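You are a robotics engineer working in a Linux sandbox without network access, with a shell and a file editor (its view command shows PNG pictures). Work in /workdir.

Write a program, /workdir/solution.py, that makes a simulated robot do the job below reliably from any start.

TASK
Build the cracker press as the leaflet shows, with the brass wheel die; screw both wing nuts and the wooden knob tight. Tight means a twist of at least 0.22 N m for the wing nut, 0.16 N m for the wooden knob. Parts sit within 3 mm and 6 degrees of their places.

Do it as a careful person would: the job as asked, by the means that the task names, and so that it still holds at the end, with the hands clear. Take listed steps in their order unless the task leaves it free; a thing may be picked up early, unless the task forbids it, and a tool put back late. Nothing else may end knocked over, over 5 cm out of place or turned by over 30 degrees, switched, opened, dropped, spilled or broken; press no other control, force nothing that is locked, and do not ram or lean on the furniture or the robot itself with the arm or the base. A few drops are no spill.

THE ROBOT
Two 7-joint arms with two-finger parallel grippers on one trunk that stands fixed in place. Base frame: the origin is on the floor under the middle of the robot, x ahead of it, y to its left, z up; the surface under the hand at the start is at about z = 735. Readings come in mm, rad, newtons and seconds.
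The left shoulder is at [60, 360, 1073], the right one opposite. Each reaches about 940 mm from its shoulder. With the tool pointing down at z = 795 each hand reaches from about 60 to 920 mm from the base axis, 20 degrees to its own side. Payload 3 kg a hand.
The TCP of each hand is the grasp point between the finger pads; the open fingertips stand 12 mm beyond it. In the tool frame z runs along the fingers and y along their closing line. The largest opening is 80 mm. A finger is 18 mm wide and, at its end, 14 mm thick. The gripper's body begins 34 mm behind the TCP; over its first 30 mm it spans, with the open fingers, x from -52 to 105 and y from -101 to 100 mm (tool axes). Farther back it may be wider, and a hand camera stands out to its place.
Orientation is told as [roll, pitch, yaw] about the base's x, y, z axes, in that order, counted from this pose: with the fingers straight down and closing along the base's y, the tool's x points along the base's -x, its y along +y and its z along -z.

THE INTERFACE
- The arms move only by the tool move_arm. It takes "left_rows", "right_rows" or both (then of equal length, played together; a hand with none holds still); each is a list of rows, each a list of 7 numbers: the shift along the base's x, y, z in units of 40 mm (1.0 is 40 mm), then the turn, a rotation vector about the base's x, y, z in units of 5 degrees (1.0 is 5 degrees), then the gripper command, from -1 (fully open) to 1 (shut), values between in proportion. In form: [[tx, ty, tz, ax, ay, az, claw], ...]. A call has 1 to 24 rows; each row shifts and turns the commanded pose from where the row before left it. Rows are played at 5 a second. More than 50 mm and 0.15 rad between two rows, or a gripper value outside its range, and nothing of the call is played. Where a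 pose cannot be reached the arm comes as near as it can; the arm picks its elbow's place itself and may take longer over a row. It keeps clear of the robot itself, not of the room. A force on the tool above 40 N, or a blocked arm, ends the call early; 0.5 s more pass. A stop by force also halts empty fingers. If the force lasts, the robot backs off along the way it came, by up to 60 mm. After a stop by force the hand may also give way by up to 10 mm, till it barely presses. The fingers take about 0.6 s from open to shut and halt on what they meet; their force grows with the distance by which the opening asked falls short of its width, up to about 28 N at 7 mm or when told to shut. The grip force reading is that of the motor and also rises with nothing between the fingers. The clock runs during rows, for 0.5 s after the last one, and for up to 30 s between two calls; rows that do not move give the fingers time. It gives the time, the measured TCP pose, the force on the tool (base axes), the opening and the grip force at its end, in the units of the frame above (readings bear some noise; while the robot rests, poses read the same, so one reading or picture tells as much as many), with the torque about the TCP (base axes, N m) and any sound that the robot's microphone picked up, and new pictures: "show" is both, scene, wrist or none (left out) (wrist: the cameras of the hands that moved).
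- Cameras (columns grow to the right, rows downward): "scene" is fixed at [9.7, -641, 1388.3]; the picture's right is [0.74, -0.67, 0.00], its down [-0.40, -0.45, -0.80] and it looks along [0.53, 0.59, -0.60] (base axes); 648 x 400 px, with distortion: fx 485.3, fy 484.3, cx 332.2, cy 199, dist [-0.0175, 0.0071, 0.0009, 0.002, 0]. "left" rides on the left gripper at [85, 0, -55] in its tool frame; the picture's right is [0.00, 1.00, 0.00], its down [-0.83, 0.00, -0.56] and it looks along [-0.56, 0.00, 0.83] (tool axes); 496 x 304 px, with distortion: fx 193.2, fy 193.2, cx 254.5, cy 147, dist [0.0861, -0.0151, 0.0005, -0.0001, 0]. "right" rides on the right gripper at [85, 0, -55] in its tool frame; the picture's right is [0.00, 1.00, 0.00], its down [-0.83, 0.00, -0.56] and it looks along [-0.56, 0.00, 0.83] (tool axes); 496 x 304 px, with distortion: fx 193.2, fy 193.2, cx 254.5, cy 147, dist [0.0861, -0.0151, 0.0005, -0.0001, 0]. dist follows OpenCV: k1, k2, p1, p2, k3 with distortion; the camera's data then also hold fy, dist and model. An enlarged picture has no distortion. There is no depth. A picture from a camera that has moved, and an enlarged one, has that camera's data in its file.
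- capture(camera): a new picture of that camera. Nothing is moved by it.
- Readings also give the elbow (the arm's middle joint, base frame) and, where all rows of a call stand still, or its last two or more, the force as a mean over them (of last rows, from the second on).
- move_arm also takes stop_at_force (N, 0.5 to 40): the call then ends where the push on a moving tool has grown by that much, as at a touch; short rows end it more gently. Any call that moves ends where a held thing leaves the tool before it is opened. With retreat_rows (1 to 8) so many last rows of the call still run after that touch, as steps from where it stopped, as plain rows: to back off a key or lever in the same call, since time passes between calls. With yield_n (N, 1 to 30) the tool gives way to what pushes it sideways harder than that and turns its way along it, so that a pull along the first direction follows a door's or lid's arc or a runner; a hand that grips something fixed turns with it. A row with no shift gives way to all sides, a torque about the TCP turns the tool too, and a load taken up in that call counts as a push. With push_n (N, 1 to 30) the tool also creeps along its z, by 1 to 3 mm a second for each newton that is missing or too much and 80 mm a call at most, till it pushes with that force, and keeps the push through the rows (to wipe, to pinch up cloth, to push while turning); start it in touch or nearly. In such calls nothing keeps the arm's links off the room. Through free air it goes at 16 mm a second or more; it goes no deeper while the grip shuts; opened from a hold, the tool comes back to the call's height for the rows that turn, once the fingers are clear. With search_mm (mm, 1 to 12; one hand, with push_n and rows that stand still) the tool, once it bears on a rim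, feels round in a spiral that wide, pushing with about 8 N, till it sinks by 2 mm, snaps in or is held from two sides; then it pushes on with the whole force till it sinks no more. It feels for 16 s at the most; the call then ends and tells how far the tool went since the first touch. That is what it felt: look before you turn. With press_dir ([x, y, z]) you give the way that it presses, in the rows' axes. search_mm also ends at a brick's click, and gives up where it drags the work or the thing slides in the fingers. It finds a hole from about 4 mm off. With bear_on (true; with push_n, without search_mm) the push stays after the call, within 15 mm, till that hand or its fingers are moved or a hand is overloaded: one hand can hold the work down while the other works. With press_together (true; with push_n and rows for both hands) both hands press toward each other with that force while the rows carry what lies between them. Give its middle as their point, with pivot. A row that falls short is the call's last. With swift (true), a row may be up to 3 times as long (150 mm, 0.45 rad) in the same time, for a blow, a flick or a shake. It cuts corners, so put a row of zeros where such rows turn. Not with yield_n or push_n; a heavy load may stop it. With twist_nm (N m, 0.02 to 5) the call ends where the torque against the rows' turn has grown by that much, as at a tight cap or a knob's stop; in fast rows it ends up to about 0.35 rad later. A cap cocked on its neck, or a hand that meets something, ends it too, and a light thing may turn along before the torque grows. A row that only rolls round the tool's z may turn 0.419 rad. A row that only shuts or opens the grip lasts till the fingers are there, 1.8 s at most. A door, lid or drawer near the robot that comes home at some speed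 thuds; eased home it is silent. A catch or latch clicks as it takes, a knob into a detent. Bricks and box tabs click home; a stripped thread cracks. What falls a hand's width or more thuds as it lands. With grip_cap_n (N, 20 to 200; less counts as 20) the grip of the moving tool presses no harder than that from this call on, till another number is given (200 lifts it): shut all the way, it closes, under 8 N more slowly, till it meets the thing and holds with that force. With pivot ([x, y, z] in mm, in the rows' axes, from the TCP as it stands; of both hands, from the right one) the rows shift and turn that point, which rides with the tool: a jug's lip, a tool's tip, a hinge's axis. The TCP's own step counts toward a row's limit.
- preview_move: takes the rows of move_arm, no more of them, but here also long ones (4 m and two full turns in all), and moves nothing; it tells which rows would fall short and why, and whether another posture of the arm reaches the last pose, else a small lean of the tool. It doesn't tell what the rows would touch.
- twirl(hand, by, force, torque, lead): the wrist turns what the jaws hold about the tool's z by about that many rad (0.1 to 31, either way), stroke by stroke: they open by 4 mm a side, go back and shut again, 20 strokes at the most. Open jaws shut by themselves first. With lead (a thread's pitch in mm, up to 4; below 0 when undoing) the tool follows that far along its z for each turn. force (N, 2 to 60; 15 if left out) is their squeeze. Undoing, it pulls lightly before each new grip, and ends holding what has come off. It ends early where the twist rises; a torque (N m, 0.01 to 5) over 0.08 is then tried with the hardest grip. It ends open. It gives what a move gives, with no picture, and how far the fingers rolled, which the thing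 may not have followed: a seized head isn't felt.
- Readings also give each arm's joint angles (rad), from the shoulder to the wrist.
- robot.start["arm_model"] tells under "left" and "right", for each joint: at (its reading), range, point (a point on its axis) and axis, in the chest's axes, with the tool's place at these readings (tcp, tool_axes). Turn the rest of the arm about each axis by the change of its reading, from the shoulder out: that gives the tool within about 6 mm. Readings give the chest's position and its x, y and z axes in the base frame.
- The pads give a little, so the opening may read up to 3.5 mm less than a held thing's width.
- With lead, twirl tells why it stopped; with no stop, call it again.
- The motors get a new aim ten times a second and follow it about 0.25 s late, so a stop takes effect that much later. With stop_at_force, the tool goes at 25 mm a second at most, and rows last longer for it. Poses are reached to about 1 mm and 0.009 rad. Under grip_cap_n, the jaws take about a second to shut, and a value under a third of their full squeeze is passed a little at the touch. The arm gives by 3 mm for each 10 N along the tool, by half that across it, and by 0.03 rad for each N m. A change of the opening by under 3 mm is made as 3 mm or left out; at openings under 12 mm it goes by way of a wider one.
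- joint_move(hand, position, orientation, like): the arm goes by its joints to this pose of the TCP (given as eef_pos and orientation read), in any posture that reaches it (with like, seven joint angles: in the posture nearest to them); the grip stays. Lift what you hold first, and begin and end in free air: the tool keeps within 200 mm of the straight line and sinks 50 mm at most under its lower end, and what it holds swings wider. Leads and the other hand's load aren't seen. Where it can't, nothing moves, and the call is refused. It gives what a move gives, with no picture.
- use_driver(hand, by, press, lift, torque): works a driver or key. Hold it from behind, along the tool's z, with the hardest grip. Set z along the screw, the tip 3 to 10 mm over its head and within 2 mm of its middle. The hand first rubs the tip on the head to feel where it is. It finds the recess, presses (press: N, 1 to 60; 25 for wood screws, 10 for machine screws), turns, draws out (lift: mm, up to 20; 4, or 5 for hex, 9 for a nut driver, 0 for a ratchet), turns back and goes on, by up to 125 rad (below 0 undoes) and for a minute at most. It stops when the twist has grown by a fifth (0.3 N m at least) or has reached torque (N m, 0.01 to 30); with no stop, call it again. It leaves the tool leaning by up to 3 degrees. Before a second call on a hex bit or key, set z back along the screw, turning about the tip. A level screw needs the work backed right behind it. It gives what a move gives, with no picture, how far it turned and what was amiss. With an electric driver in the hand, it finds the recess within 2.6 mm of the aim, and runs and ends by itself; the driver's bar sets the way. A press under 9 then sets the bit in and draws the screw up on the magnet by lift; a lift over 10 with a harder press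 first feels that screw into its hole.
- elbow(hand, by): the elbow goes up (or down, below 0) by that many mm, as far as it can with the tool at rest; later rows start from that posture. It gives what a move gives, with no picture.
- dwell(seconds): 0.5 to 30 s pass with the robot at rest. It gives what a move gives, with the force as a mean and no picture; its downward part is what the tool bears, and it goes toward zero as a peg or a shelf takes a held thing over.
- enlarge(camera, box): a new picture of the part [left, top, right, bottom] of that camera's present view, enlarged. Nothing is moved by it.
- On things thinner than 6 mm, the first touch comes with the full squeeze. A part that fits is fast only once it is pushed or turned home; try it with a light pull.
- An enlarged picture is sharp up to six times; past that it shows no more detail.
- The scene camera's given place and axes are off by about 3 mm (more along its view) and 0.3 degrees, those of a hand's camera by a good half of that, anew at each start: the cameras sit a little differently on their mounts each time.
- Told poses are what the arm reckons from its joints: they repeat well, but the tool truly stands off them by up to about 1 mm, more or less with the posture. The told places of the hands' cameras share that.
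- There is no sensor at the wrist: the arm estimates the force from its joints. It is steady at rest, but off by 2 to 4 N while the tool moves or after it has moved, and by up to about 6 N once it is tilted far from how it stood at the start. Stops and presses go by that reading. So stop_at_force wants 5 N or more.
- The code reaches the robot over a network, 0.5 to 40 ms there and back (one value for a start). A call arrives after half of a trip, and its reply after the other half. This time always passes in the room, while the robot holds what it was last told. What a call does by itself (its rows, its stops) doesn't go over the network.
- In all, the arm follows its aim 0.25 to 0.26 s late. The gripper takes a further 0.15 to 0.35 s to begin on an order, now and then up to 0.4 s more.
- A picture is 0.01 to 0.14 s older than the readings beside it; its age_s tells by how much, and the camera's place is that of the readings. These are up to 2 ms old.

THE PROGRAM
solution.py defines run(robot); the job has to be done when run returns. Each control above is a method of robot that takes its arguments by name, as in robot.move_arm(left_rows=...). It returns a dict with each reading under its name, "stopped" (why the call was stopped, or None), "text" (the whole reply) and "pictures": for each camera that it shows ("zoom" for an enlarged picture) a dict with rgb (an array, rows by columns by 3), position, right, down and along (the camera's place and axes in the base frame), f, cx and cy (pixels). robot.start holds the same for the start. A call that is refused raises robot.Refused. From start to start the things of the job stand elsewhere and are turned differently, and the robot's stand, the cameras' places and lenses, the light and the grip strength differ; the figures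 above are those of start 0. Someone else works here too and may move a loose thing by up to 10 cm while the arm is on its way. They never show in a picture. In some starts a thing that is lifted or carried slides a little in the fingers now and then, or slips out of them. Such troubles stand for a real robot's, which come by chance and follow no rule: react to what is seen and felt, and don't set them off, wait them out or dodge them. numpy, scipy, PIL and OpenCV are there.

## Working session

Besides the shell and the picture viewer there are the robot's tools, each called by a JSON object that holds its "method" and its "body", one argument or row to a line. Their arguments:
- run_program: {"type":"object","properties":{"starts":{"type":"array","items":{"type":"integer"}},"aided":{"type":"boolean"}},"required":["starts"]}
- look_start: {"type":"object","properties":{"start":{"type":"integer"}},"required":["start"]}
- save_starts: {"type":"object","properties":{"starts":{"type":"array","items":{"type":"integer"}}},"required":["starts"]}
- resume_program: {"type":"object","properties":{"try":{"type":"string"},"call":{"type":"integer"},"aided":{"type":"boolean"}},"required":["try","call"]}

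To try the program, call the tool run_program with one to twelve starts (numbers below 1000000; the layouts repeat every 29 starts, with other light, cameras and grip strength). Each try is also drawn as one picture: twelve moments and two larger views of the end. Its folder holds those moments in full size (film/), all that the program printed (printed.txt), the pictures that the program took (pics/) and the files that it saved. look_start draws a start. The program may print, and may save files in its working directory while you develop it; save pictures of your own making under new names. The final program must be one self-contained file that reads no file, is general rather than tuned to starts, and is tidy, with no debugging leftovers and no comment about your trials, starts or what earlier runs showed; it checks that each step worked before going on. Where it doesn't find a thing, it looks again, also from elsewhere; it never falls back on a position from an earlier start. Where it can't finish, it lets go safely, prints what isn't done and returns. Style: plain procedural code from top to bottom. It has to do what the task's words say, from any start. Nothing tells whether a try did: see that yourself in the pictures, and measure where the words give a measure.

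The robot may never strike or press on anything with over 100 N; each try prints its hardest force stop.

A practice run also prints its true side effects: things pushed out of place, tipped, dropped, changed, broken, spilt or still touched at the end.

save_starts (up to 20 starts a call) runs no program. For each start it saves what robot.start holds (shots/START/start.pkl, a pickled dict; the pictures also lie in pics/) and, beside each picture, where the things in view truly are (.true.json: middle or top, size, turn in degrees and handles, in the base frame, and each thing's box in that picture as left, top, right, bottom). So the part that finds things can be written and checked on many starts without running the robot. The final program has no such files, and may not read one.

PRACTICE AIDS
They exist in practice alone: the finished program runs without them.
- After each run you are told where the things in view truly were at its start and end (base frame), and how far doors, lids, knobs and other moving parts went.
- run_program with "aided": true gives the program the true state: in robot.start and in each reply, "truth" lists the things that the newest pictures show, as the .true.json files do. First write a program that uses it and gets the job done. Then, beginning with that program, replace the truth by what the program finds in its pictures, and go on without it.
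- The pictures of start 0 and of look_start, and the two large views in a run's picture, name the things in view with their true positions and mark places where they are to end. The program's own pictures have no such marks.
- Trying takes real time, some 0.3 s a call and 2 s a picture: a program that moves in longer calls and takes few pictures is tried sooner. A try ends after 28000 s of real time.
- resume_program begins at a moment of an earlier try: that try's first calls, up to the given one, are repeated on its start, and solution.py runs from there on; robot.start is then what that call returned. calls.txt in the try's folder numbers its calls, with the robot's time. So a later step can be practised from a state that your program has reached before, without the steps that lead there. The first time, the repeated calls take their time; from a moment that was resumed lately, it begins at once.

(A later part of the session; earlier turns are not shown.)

```bash
cd /workdir/dev && wc -l p*.py && cat p7_shift.py
```

```text
  272 p1_shapes.py
  343 p2_vision.py
  247 p3_motion.py
  173 p4_look.py
  103 p5_take.py
  255 p6_build.py
  360 p7_shift.py
   66 p8_seek.py
   77 p9_job.py
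   26 plan.py
 1922 total


# ---------------------------------------------------------------- making things ready to be taken

# How a thing that lies on its side is held: its width, and how far from its foot the fingertips' far corner may be.
SIDE_GRIPS = {'nut': (37, [16]), 'ring': (30, [15]), 'black spacer': (18, [42, 28]), 'white spacer': (18, [78, 50]),
              'barrel': (48, [72, 45]), 'plunger': (9.5, [105, 70, 40]), 'knob': (48, [34]), 'die': (48, [13]),
              'dish': (57, [18])}
TUBES = ('black spacer', 'white spacer', 'barrel', 'ring')
BALANCE = {'nut': 8.5, 'plunger': 40, 'knob': 27}  # the height of the centre of gravity, where it is not the middle
STEEPEST = 56
SHUT = hand_columns(0, 0)


def slanted_grasps(kind, pose, floor):
    """Grasps with a leaning tool, each with a cocking that the closing fingers will take out, its width, and a cost
    for holding badly."""
    if tilt(pose) < 45:
        width, height, period = GRIPS[kind]
        slides, cocks = ((0, -35, 35), (0, -8, 8)) if kind == 'top plate' else ((0,), (0,))
        return [(shift(x, 0, height + abs(cock) / 3) @ spin @ DOWN @ turn('y', lean), turn('x', cock), width, abs(cock))
                for spin, lean, x, cock in product(turns_of(max(period, 15)), range(-24, 25, 8), slides, cocks)]
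    width, places = SIDE_GRIPS.get(kind, (0, []))
    if kind == 'nut' and tilt(pose) > 110:
        wings = inverse(pose) @ shift(*apply(pose, (0, 0, 14))[:2], floor + 0.3) @ turn('z', heading(pose))
        return [(wings @ shift(z=abs(lean) / 6) @ turn('z', spin) @ DOWN @ turn('y', lean) @ shift(z=-FINGERTIP),
                 np.eye(4), width, 0) for spin, lean in product((-90, 90), range(-16, 17, 8))]
    grasps = []
    for along, spin, lean in product(places, (-90, 90), range(-140, 141, 4)):
        corner = pose @ shift(z=along) @ turn('z', spin) @ DOWN @ turn('y', lean)
        tool = corner @ shift(-9 * np.sign(corner[:3, 0] @ pose[:3, 2]), 0, -FINGERTIP)
        lowest = apply(tool, [(9 * s, 0, FINGERTIP) for s in SIDES])[:, 2].min()
        tool = shift(z=max(corner[2, 3] - 11, floor + 0.3) - lowest) @ tool
        if kind != 'nut' or tool[:3, 2] @ pose[:3, 2] < 0.05:
            grasps.append((inverse(pose) @ tool, np.eye(4), width, (places[0] - along) / 5))
    if kind == 'nut':
        over_boss = inverse(pose) @ shift(*apply(pose, (0, 0, 6)) + (0, 0, 15)) @ turn('z', heading(pose))
        variants = [(cock, 0) for cock in range(-30, 31, 15)] + [(0, -5), (0, 5)]
        for spin, (cock, x) in product(range(0, 360, 90), variants):
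            grasps.append((over_boss @ turn('z', spin) @ DOWN @ shift(x), turn('z', cock), 16 if spin % 180 else 13,
                           abs(cock) / 5 + abs(x) / 9))
    return grasps


def can_put(tool, width):
    return tilt(tool) > 180 - STEEPEST and clears_floor(tool, hand_columns(width, width + 12), 0)


def stance(kind, in_hand, width, daring):
    """The pose, over a floor at the origin, in which a hand can stand a thing that it holds so most nearly upright.
    It leans by no more than a share, daring, of the angle at which it would topple."""
    points, tool = SHAPES[kind]['skin'], inverse(in_hand)
    foot = np.hypot(*points[points[:, 2] < 1, :2].T).max()
    axis = unit(np.cross(tool[:3, 2], (0, 0, -1)))
    for degrees in np.arange(0, daring * np.degrees(np.arctan2(foot, BALANCE.get(kind, height_of(kind) / 2))), 2):
        pose = np.eye(4)
        pose[:3, :3] = Rotation.from_rotvec(degrees * axis, degrees=True).as_matrix()
        pose[2, 3] = -apply(pose, points)[:, 2].min()
        for gap in (0, 1, 2):
            if can_put(shift(z=gap) @ pose @ tool, width):
                return shift(z=gap) @ pose
    return None


def laid_down(kind, in_hand, width):
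    """The pose, over a floor at the origin, in which a hand can let go of a thing that it cannot stand up: on its side
    if the tool can lean that far, or else as it hangs."""
    swings = [DOWN @ turn('y', lean) @ in_hand for lean in sorted(range(-24, 25, 2), key=abs)]
    pose = min(swings, key=lambda pose: (abs(tilt(pose) - LYING.get(kind, 90)) + 30 * abs(pose[2, 0])) // 4)
    pose = shift(*-middle(kind, pose)) @ pose
    pose = shift(z=-apply(pose, SHAPES[kind]['skin'])[:, 2].min()) @ pose
    while not can_put(pose @ inverse(in_hand), width):
        pose = shift(z=0.5) @ pose
    return pose


def slanted_plans(thing, pose, least=0, snug=False):
    """The ways, best first, to take a thing from a pose with a slanted grasp of more than the least merit. A tube on
    its side may be taken by either end. Snug fingers open less, and may stay above a tray's rim to take a tube."""
    kind, plans = thing['kind'], []
    points, floor = near(obstacles(thing), pose), floor_at(middle(kind, pose))
    ends = [pose, pose @ shift(z=height_of(kind)) @ DOWN] if kind in TUBES and tilt(pose) > 45 else [pose]
    for end, rise in product(ends, (0, 6) if snug and len(ends) > 1 else (0,)):
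        for grasp, cock, width, cost in slanted_grasps(kind, end, floor + rise):
            tool, columns = end @ grasp @ cock, hand_columns(width, gape(width, snug))
            if tilt(tool) < 180 - STEEPEST or not clears_floor(tool, columns):
                continue
            for hand in HANDS:
                value = merit(hand, tool, columns, points, 180)
                if value > least:
                    standing = stance(kind, inverse(grasp), width, 0.58)
                    rank = cost + rise + (180 - tilt(tool)) / 10 + stretch(hand, tool) / 100 - min(value, 6)
                    rank += 30 if standing is None else (tilt(standing) + standing[2, 3]) / 3
                    plans.append(SimpleNamespace(hand=hand, pose=end, grasp=grasp, cock=cock, width=width, rank=rank,
                                                 stands_up=standing is not None))
    return sorted(plans, key=lambda plan: plan.rank)


def free_spots(thing):
    """Places on and between the trays with room for a thing, the roomiest and nearest first."""
    (x0, y0), (x1, y1) = np.min(tray_places(), 0) - 100, np.max(tray_places(), 0) + 100
    spots = np.array([(x, y, floor_at((x, y, TABLE))) for x in np.arange(x0, x1, 25) for y in np.arange(y0, y1, 25)])
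    room = cKDTree(obstacles(thing)[:, :2]).query(spots[:, :2])[0]
    cost = np.hypot(*(spots[:, :2] - thing['pose'][:2, 3]).T) / 10 - np.minimum(room, 55)
    return [shift(*spots[k]) for k in np.argsort(cost) if room[k] > 22]


def at_rest(pose):
    """The pose that a thing takes up when it is let go of just over the floor."""
    return unrolled(pose) if tilt(pose) > 45 else at_height(upright(pose), floor_at(pose[:3, 3]))


def plan_put(hand, thing, in_hand, width, step):
    """Where to put a thing that is held so, after the merit of that place: upright where it can be taken straight to
    its seat, or else on its side where it can be stood up."""
    kind, columns = thing['kind'], hand_columns(width, width + 12)
    standing, everything = stance(kind, in_hand, width, 0.8), obstacles(thing)
    rest = laid_down(kind, in_hand, width) if standing is None else standing
    tree, places = cKDTree(everything[:, :2]), []
    for place in free_spots(thing)[:120]:
        points, poses = near(everything, place), [place @ spin @ rest for spin in turns_of(15)]
        rated = [(merit(hand, pose @ inverse(in_hand), columns, points, 180), pose) for pose in poses
                 if tree.query(apply(pose, SHAPES[kind]['skin'])[::7, :2])[0].min() > 8]
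        for value, pose in sorted(rated, key=lambda option: -option[0])[:3:2]:
            if value > 2:
                if standing is None:
                    then = 6 * any(plan.stands_up for plan in slanted_plans(thing, at_rest(pose)))
                else:
                    then = plan_grasp(thing, step, at_rest(pose))[0]
                places.append((min(value, then), pose))
        if len(places) >= 40 or any(value > 5 for value, _ in places):
            break
    return max(places, key=lambda option: option[0], default=(0, None))


def plan_shift(thing, step, snug):
    """A slanted plan, if there is one, after which the thing can be put where it is easier to take."""
    plans = slanted_plans(thing, thing['pose'], 0, snug)
    for stands_up in (True, False):
        for plan in [plan for plan in plans if plan.stands_up == stands_up][:8:2]:
            if plan_put(plan.hand, thing, inverse(plan.grasp), plan.width, step)[0] > 0:
                return plan
    return None


def set_down(hand, step):
    """Puts the held thing on a free spot."""
    thing = now.held[hand]
    pose = plan_put(hand, thing, thing['in hand'], thing['width'], step)[1]
    if pose is None:
        raise Setback(f'there is no place to put the {thing["kind"]}')
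    tool = pose @ inverse(thing['in hand'])
    travel(hand, shift(z=60) @ tool)
    move(hand, shift(z=30) @ tool)
    if feel(hand, shift(z=8) @ tool) < 1.5:
        feel(hand, shift(z=-1) @ tool, 2)
    let_go(hand)
    thing.update(pose=at_rest(pose), level=floor_at(pose[:3, 3]) - TABLE)
    move(hand, shift(z=40) @ now.aim[hand], step=10)


def relocate(thing, step, snug=False):
    """Takes a thing any way it can be taken and puts it where it is easier to take. Tells whether there was a way."""
    plan = plan_shift(thing, step, snug)
    if plan:
        thing['pose'] = plan.pose
        if grip(plan.hand, thing, plan.grasp, plan.width, plan.cock, snug):
            lift_off(plan.hand)
            see_in_hand(plan.hand, [close_view(plan.hand, points_of([thing]), 8)])
            set_down(plan.hand, step)
    return bool(plan)


def behind(thing, course):
    """Poses in which shut fingers stand just behind a thing, to shove it along the x of a course; the best first. The
    last ones stay above a tray's rim."""
    body, centre = points_of([thing]), middle(thing['kind'], thing['pose'])
    low = max(body[:, 2].min() + 2.5, body[:, 2].max() - 34)
    heights = [low] + [TABLE + 13.5] * bool(low < TABLE + 13.5 < body[:, 2].max() - 4)
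    yaws = sorted(range(0, 360, 30), key=lambda yaw: yaw % 90 > 0)
    for height, lean, aside, yaw in product(heights, (0, -15, 15, -30, 30, -42, 42), (0, -6, 6), yaws):
        tip = shift(*centre[:2], height + abs(lean) / 6) @ course @ shift(y=aside) @ turn('z', yaw)
        tool = tip @ DOWN @ turn('y', lean) @ shift(z=-FINGERTIP)
        while (gap := gap_to(SHUT, apply(inverse(tool), body))) < 5:
            tool = shift(*(gap - 6.5) * course[:3, 0]) @ tool
        if gap_to(SHUT[:4], apply(inverse(tool), body)) < 10:
            yield tool


def atop(pose, spots):
    """Poses in which shut fingers stand on spots of a thing, to drag it; the best first."""
    for lean, spot_on, yaw in product((0, -15, 15, -30, 30, -42, 42), spots, range(0, 360, 30)):
        tip = shift(*apply(pose, spot_on) + (0, 0, abs(lean) / 6)) @ turn('z', heading(pose) + yaw)
        yield tip @ DOWN @ turn('y', lean) @ shift(z=-FINGERTIP)


def free_run(body, tree, course):
    """How far the points of a body can go along the x of a course before they come closer to those of a tree."""
    lengths = np.arange(0, 311, 10)
    gaps = np.array([tree.query(body + length * course[:3, 0], distance_upper_bound=4)[0] for length in lengths])
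    crowding = ramp(gaps, 4, 0).sum(1)
    return lengths[crowding > 1.5 * crowding[0] + 1].min(initial=310) - 10


def passes(hand, tool, points, stride=np.zeros(3)):
    """Whether a shut hand can come to a pose, and go on by a stride."""
    tools = (shift(*share * stride) @ tool for share in np.linspace(0, 1, 12 if stride.any() else 1))
    return all(clears_floor(tool, SHUT) and merit(hand, tool, SHUT, points, 180) > 0 for tool in tools)


def handy(thing, step, pose):
    """Whether a thing is easily taken from a pose."""
    return plan_grasp(thing, step, pose)[0] > 2 or bool(slanted_plans(thing, pose, 2))


def plan_shove(thing, step):
    """The hand, tool pose and stride, if any, that shove or drag a thing to where it is easily taken, and the force
    that presses on it. Since one on its side may roll, the courses nearest to its axis are tried first."""
    pose, points = thing['pose'], near(obstacles(thing), thing['pose'], 600)
    tree, spots = cKDTree(points), [(x, 0, 12) for x in (0, -30, 30) if thing['kind'] == 'top plate' and tilt(pose) < 25]
    drags = [(hand, tool, 10) for tool in atop(pose, spots) for hand in HANDS if passes(hand, shift(z=-4) @ tool, points)]
    axis = turn('z', heading(pose) + 90 if tilt(pose) > 45 else heading(named('base')['pose']))
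    for course in sorted((axis @ spin for spin in turns_of(15)), key=lambda course: -abs(course[:3, 0] @ axis[:3, 0])):
        run = free_run(points_of([thing]), tree, course)
        strides = [length * course[:3, 0] for length in (35, 50, 70, 95, 135, 185, 245, 300) if length <= run]
        stride = next((stride for stride in strides if handy(thing, step, shift(*stride - 8 * unit(stride)) @ pose)),
                      None)
        if stride is not None:
            for hand, tool, press in chain(drags, ((hand, tool, 0) for tool in behind(thing, course) for hand in HANDS)):
                if passes(hand, tool, points, stride):
                    return hand, tool, stride, press
    return None


def push(thing, hand, tool, stride, press):
    """Moves a thing by a stride with shut fingers, which stand behind it or else press on it with a force."""
    make_room(hand)
    now.claw[hand] = claw_for(0)
    travel(hand, shift(z=60) @ tool)
    if check_around(thing, [wide_view(hand)])[1]:
        move(hand, shift(z=30) @ tool)
        if feel(hand, tool) < (8 if press else 3):
            options = dict(push_n=press, press_dir=[0, 0, -1]) if press else dict(stop_at_force=15)
            start = now.aim[hand]
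            play(hand, [start] * (8 if press else 0) + way(hand, start, shift(*stride) @ start, 4), **options)
            set_pose(thing, shift(*(tcp(hand) - tool)[:2, 3] - 6 * unit(stride[:2])) @ thing['pose'])
            move(hand, (shift(z=10) if press else shift(*-5 * unit(stride))) @ now.aim[hand], step=5)
        move(hand, shift(z=90) @ now.aim[hand])
        check_around(thing, [wide_view(hand)])


def shove(thing, step):
    """Shoves or drags a thing that cannot be gripped into the open. Tells whether there was a way."""
    plan = plan_shove(thing, step)
    if plan:
        push(thing, *plan)
    return bool(plan)


def base_strides(thing):
    """The free ways, best first, on which the base gets well away from a thing, on the table and within reach."""
    base, front = named('base'), np.mean(tray_places(), 0)[0] - 135
    tree, strides = cKDTree(obstacles(*built_parts())), []

    def gain(stride):
        return apart(shift(*stride) @ base['pose'], thing['pose']) - apart(base['pose'], thing['pose'])

    for course in turns_of(15):
        lengths = range(min(free_run(points_of([base]), tree, course) - 10, 130), 29, -10)
        strides += [stride for stride in (length * course[:3, 0] for length in lengths) if gain(stride) > 25
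                    and base['pose'][0, 3] + stride[0] > front and overreach(shift(*stride) @ base['pose']) < 0][:1]
    return sorted(strides, key=gain, reverse=True)


def plan_drag(thing, step):
    """The hand, tool pose and stride, if any, that drag the press away from a thing. The fingers press on the base
    ahead of its middle, so that it trails them."""
    base, plans = named('base'), []
    home, others = base['pose'], near(obstacles(*built_parts()), base['pose'], 600)
    above = points_of(built_parts())
    above, rim = above[above[:, 2] > TABLE + 17], rectangle(74, 44, 18, 25)[:, :3]
    for stride in base_strides(thing) if apart(home, thing['pose']) < 230 else ():
        ahead = unit(rim @ home[:3, :3].T * (1, 1, 0)) @ unit(stride)
        tools = atop(home, rim[[k for k in np.argsort(-ahead) if ahead[k] > 0.75]])
        plan = next(((hand, tool, stride) for tool in tools for hand in HANDS
                     if passes(hand, shift(z=2) @ tool, above) and passes(hand, shift(z=2) @ tool, others, stride)), None)
        if plan:
            set_pose(base, shift(*stride) @ home)
            enough = handy(thing, step, thing['pose'])
            set_pose(base, home)
            if enough:
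                return plan
            plans.append(plan)
    return plans[0] if plans else None


def drag_press(thing, step):
    """Drags the press away from a thing that lies too close to it. Tells whether there was a way."""
    plan = plan_drag(thing, step)
    if plan:
        push(named('base'), *plan, 16)
        spot(landmark(), look_around(named('base')['pose'], 200), False)
    return bool(plan)


def make_way(thing, step):
    """Moves a thing to where it is easier to take, by a shove first if the fingers keep missing it, or else moves the
    press. Tells whether there was a way."""
    missed = thing['misses'] > 1
    thing['misses'] *= not missed
    if missed and shove(thing, step) or relocate(thing, step) or not missed and shove(thing, step):
        return True
    return relocate(thing, step, snug=True) or drag_press(thing, step)


def overreach(pose):
    """How far a post of a base that stands so lies beyond an arm's reach."""
    posts = apply(pose, [(s * POST_X, 0, 0) for s in SIDES])
    return max(np.hypot(*(posts - shoulder)[:, :2].T).max() for shoulder in SHOULDERS.values()) - 765


def base_stride():
    """The shortest free way by which the base comes within reach of both arms."""
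    base = named('base')
    tree, rim = cKDTree(obstacles(base)[:, :2]), apply(base['pose'], SHAPES['base']['edges'][:, :3])[:, :2]
    strides = [np.array([-x, y]) for x in range(0, 131, 5) for y in range(-60, 61, 5)]
    strides.sort(key=lambda stride: 10 * max(overreach(shift(*stride) @ base['pose']) + 4, 0) + np.hypot(*stride))
    return next(stride for stride in strides
                if not stride.any() or all(tree.query(rim + t * stride)[0].min() > 6 for t in (0.3, 0.6, 1)))


def slide_base(stride):
    """Slides the base over the table, with the fingers spread in its ring."""
    base = named('base')
    points = near(obstacles(), base['pose'])
    points = points[points[:, 2] > TABLE + 30]
    grasps = [(hand, shift(z=18 + FINGERTIP) @ spin @ DOWN) for hand in HANDS for spin in turns_of(5)]
    hand, grasp = max(grasps, key=lambda option: merit(option[0], base['pose'] @ option[1], hand_columns(0, 36),
                                                       points, 190))
    make_room(hand)
    now.claw[hand] = claw_for(10)
    travel(hand, base['pose'] @ grasp)
    if check_around(base, [wide_view(hand)])[1]:
        move(hand, shift(z=160) @ base['pose'] @ grasp, shift(z=15) @ base['pose'] @ grasp)
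        if feel(hand, shift(z=-2) @ base['pose'] @ grasp, 2) < 5:
            start = at_height(now.aim[hand], tcp(hand)[2, 3] + 1.5)
            move(hand, start)
            set_fingers(hand, 32)
            play(hand, way(hand, start, shift(*stride) @ start, 5) + [shift(*stride) @ start])
            set_fingers(hand, 10)
            set_pose(base, shift(*(tcp(hand) - start)[:2, 3]) @ base['pose'])
        move(hand, shift(z=190) @ now.aim[hand], step=16)
        check_around(base, [wide_view(hand)])


def bring_base_near():
    """Where a post is beyond an arm's reach, slides the base toward the robot."""
    for tolerance in (0, 6, 6):
        if overreach(named('base')['pose']) > tolerance and (stride := base_stride()).any():
            slide_base(stride)
```

```bash
cd /workdir/dev && cat p9_job.py && cat p4_look.py
```

```text
# ---------------------------------------------------------------- the job

def loose_parts(step):
    return [thing for thing in things_but() if thing['kind'] == step.kind and not thing['built']]


def fetch(step):
    """Takes a step's part in a hand that can bring it to its seat, first moving it elsewhere if need be."""
    for _ in range(10):
        plans = [(*plan_grasp(thing, step, thing['pose']), thing) for thing in loose_parts(step)]
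        if not plans:
            raise Setback(f'no {step.kind} is to be found')
        plans.sort(key=lambda plan: -plan[0])
        _, hand, grasp, thing = plans[0]
        if hand and thing['misses'] < 2:
            if grip(hand, thing, grasp, GRIPS[step.kind][0]):
                lift_off(hand)
                return
        elif not any(make_way(part, step) for *_, part in plans):
            break
    raise lost(thing, 'cannot be taken')


def install(step):
    """Does a step, trying again after setbacks. Tells whether it is done."""
    wanted = len(built_parts()) + 1
    for attempt in range(12):
        try:
            if attempt:
                recover(step)
            for hand in list(now.held):
                if attempt % 2 == 0 or askew(hand, step):
                    set_down(hand, step)
            hanging = [thing for thing in loose_parts(step) if step.thread and on_guide(thing['pose'], step)]
            if hanging and not now.held:
                screw_in_place(hanging[0], step)
            if len(built_parts()) < wanted:
                if not now.held:
                    fetch(step)
                insert(*now.held, step)
            return True
        except (Setback, now.robot.Refused) as trouble:
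            print(f'{step.kind}: {trouble}')
    return False


def withdraw(step):
    """Puts down what a hand still holds, and takes both hands away."""
    for hand in HANDS:
        try:
            if hand in now.held:
                set_down(hand, step)
            park(hand)
        except (Setback, now.robot.Refused) as trouble:
            print(f'withdrawing the {hand} hand: {trouble}')


def begin(robot):
    now.robot, now.reading, now.things = robot, robot.start, []
    now.claw, now.held, now.mount, now.wood, now.lens = dict.fromkeys(HANDS, -1.0), {}, {}, {}, {}
    now.aim, now.unreached = {hand: tcp(hand) for hand in HANDS}, {hand: [] for hand in HANDS}


def run(robot):
    begin(robot)
    to_do = list(STEPS)
    try:
        take_stock()
        bring_base_near()
        while to_do and install(to_do[0]):
            del to_do[0]
    except (Setback, robot.Refused) as trouble:
        print(f'Cannot begin: {trouble}')
    withdraw((to_do or STEPS)[0])
    print('Not done: ' + ', '.join(step.kind for step in to_do) if to_do else 'The press is built.')


# ---------------------------------------------------------------- looking

# Where the left hand looks from, and its pitch; the right hand mirrors it.
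SURVEY = [(430, 300, 12), (520, 170, 15), (610, 390, 15), (720, 220, 12)]
SECOND_SURVEY = [(720, 380, 12), (640, 170, 12), (540, 380, 10), (400, 180, 8)]
# What is on the table, in the order in which it is sought, and how far above the table it usually rests.
INVENTORY = [('leaflet', 0), ('base', 0), ('left tray', 0), ('right tray', 0),
             ('ring', 4), ('die', 12), ('top plate', 8), ('holder', 12), ('knob', 4),
             ('white spacer', 6), ('white spacer', 6), ('plunger', 4), ('barrel', 4), ('spare die', 12), ('dish', 4),
             ('black spacer', 4), ('black spacer', 4), ('nut', 4), ('nut', 4)]
SURE = 0.2
MOUNT = shift(85, 0, -55) @ turn('y', -34.26) @ turn('z', 90)  # where a camera is meant to sit on its hand


def view_from(hand, picture):
    tool = tcp(hand)
    return make_view(picture, tool @ now.mount[hand], placed(fingers(opening(hand)), tool), now.wood[hand])


def wide_view(hand):
    return view_from(hand, now.robot.capture(camera=hand)['pictures'][hand])


def close_view(hand, points, margin):
    """An enlarged view of points, with a margin in mm."""
    lens = now.lens[hand]
    local = apply(inverse(tcp(hand) @ now.mount[hand]), points)
    pixels = local[:, :2] / local[:, 2:] * lens['f'] + (lens['cx'], lens['cy'])
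    centre, size = (pixels.max(0) + pixels.min(0)) / 2, np.array(lens['rgb'].shape[1::-1])
    share = np.clip(((np.ptp(pixels, axis=0) + 2 * margin * lens['f'] / local[:, 2].mean()) / size).max(), 0.2, 0.98)
    corner = np.clip(centre - share * size / 2, 0, (1 - share) * size)
    box = [int(v) for v in (*corner, *corner + share * size)]
    return view_from(hand, now.robot.enlarge(camera=hand, box=box)['pictures']['zoom'])


def past_load(view):
    """A view, just taken, without what the hands hold."""
    return masked(view, solids_of(now.held.values()), 2)


def wood_in(view):
    """The colour of the table in a view: that of the warmer half of its top, but for the warmest things on it."""
    points = np.array([(x, y, TABLE) for x in range(330, 700, 8) for y in range(-460, 461, 8)])
    colours = pick(view['rgb'], project(view, points[in_sight(view, points, [])])[0][None])[0] + 1
    order = np.argsort(colours[:, 0] / colours[:, 2])
    return np.median(colours[order[int(0.5 * len(order)):int(0.85 * len(order))]], 0)


def calibrate(hand):
    """Takes a camera's colour cast from the table, and its true place on the hand from the fingers."""
    now.lens[hand] = now.robot.capture(camera=hand)['pictures'][hand]
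    now.mount[hand], now.wood[hand] = MOUNT, WOOD
    now.wood[hand] = wood_in(view_from(hand, now.lens[hand]))
    picture = now.robot.enlarge(camera=hand, box=[100, 150, 410, 304])['pictures']['zoom']
    view = make_view(picture, MOUNT, [], now.wood[hand])
    tries = [fit(finger_shape(opening(hand)), shift(x=x), [view], [3, 3, 3, 0, 0, 0], 4) for x in (-3, 0, 3)]
    now.mount[hand] = inverse(best_of(tries)[0]) @ MOUNT


def survey(places):
    """Views of the whole table from both hands."""
    views = []
    for x, y, pitch in places:
        for hand, side in zip(HANDS, (1, -1)):
            goal = shift(x, side * y, 1040) @ turn('y', pitch) @ DOWN
            if hand not in now.held:
                now.claw[hand] = -1.0
                travel(hand, goal)
                if hand not in now.mount:
                    calibrate(hand)
                views.append(wide_view(hand))
    return views


def rests_of(kind, level, leans=None):
    return [resting(kind, lean, TABLE + level) for lean in leans or ((0, 90) if kind == 'nut' else (0,))]


def tray_places():
    return [thing['pose'][:2, 3] for thing in now.things if 'tray' in thing['kind']]


def area_for(kind):
    """Where to seek a kind of thing, as x0, x1, y0, y1: around the trays, once they are found."""
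    trays = tray_places()
    if len(trays) < 2:
        return 290, 960, -560 * (kind != 'left tray'), 520 * (kind != 'right tray')
    x = np.mean(trays, 0)[0]
    return x - 200, x + 290, trays[1][1] - 220, trays[0][1] + 300


def square_around(pose, half):
    x, y = pose[:2, 3]
    return x - half, x + half, y - half, y + half


def take_stock():
    """Finds all things on the table, looking again from elsewhere if one is not plain to see."""
    views, more = survey(SURVEY), []
    for kind, level in INVENTORY:
        area, rests = area_for(kind), rests_of(kind, level)
        pose, score = find(kind, rests, views, area, things_but())
        if score < (SURE if 'tray' in kind else 0.33):
            more = more or survey(SECOND_SURVEY)
            pose, score = best_of([find(kind, rests, some, area, things_but()) for some in (views + more, more)])
        if score < SURE and kind in ('base', 'left tray', 'right tray'):
            raise Setback(f'the {kind} is not to be found')
        now.things.append(dict(kind=kind, pose=shift(550, 0, TABLE) if pose is None else pose, level=level,
                               built=kind == 'base', lost=score < SURE / 2, misses=0, vain=0))


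def things_but(*but):
    return [thing for thing in now.things if not thing['lost'] and not any(thing is other for other in but)]


def built_parts():
    return [thing for thing in now.things if thing['built']]


def named(kind):
    return next(thing for thing in now.things if thing['kind'] == kind)


def screens(thing):
    """The solids that may hide a thing."""
    return solids_of([other for other in things_but(thing, *now.held.values())
                      if apart(other['pose'], thing['pose']) < 260 and 'tray' not in other['kind']])


def landmark():
    """The part by which the press is found: the base, until the top plate hides it."""
    return named('top plate' if named('top plate')['built'] else 'base')


def set_pose(thing, pose):
    """Notes where a thing is; the base and the top plate take the rest of the press along."""
    change = pose @ inverse(thing['pose'])
    for other in now.things:
        if other is thing or thing['kind'] in ('base', 'top plate') and thing['built'] and other['built']:
            other['pose'] = change @ other['pose']


def spot(thing, views, thorough):
    """Finds a thing in the views where it was, or else where someone may have moved it; a thorough search allows for
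    its having toppled. Tells its score."""
    kind, before = thing['kind'], thing['pose']
    pose, score = resettle(kind, before, views, 5, screens(thing))
    if score < 0.45:
        centre = shift(*middle(kind, before))
        known = [other for other in things_but(thing) if not (thing['built'] and other['built'])]
        rests = rests_of(kind, thing['level'], leans_of(kind) if thorough or tilt(before) > 45 else None)
        elsewhere, merit = find(kind, rests, views, square_around(centre, 180), known)
        if merit > max(0.33, score + 0.1) and apart(shift(*middle(kind, elsewhere)), centre) < 125:
            pose, score = elsewhere, merit
    if thing['built']:
        change = heading(pose) - heading(before)
        pose = at_height(upright(pose), before[2, 3]) @ turn('z', wrap(change, 180) - change)
    if score > 0.33 and np.abs(points_of([thing]) - apply(pose, SHAPES[kind]['skin'])).max() > 2.5:
        set_pose(thing, pose)
    return score


def check_around(thing, views):
    """Finds a thing and its loose neighbours in the views. Tells its score, and whether all stand where they stood."""
    loose = [other for other in things_but(thing, *now.held.values()) if other['kind'] in GRIPS and not other['built']
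             and apart(other['pose'], thing['pose']) < 200
             and share_seen(other['kind'], other['pose'], views, screens(other)) > 0.7]
    before = [other['pose'] for other in [thing] + loose]
    scores = [spot(other, views, other is thing) for other in [thing] + loose]
    return scores[0], all(apart(pose, other['pose']) < 8 and abs(tilt(pose) - tilt(other['pose'])) < 20
                          for pose, other in zip(before, [thing] + loose))
```

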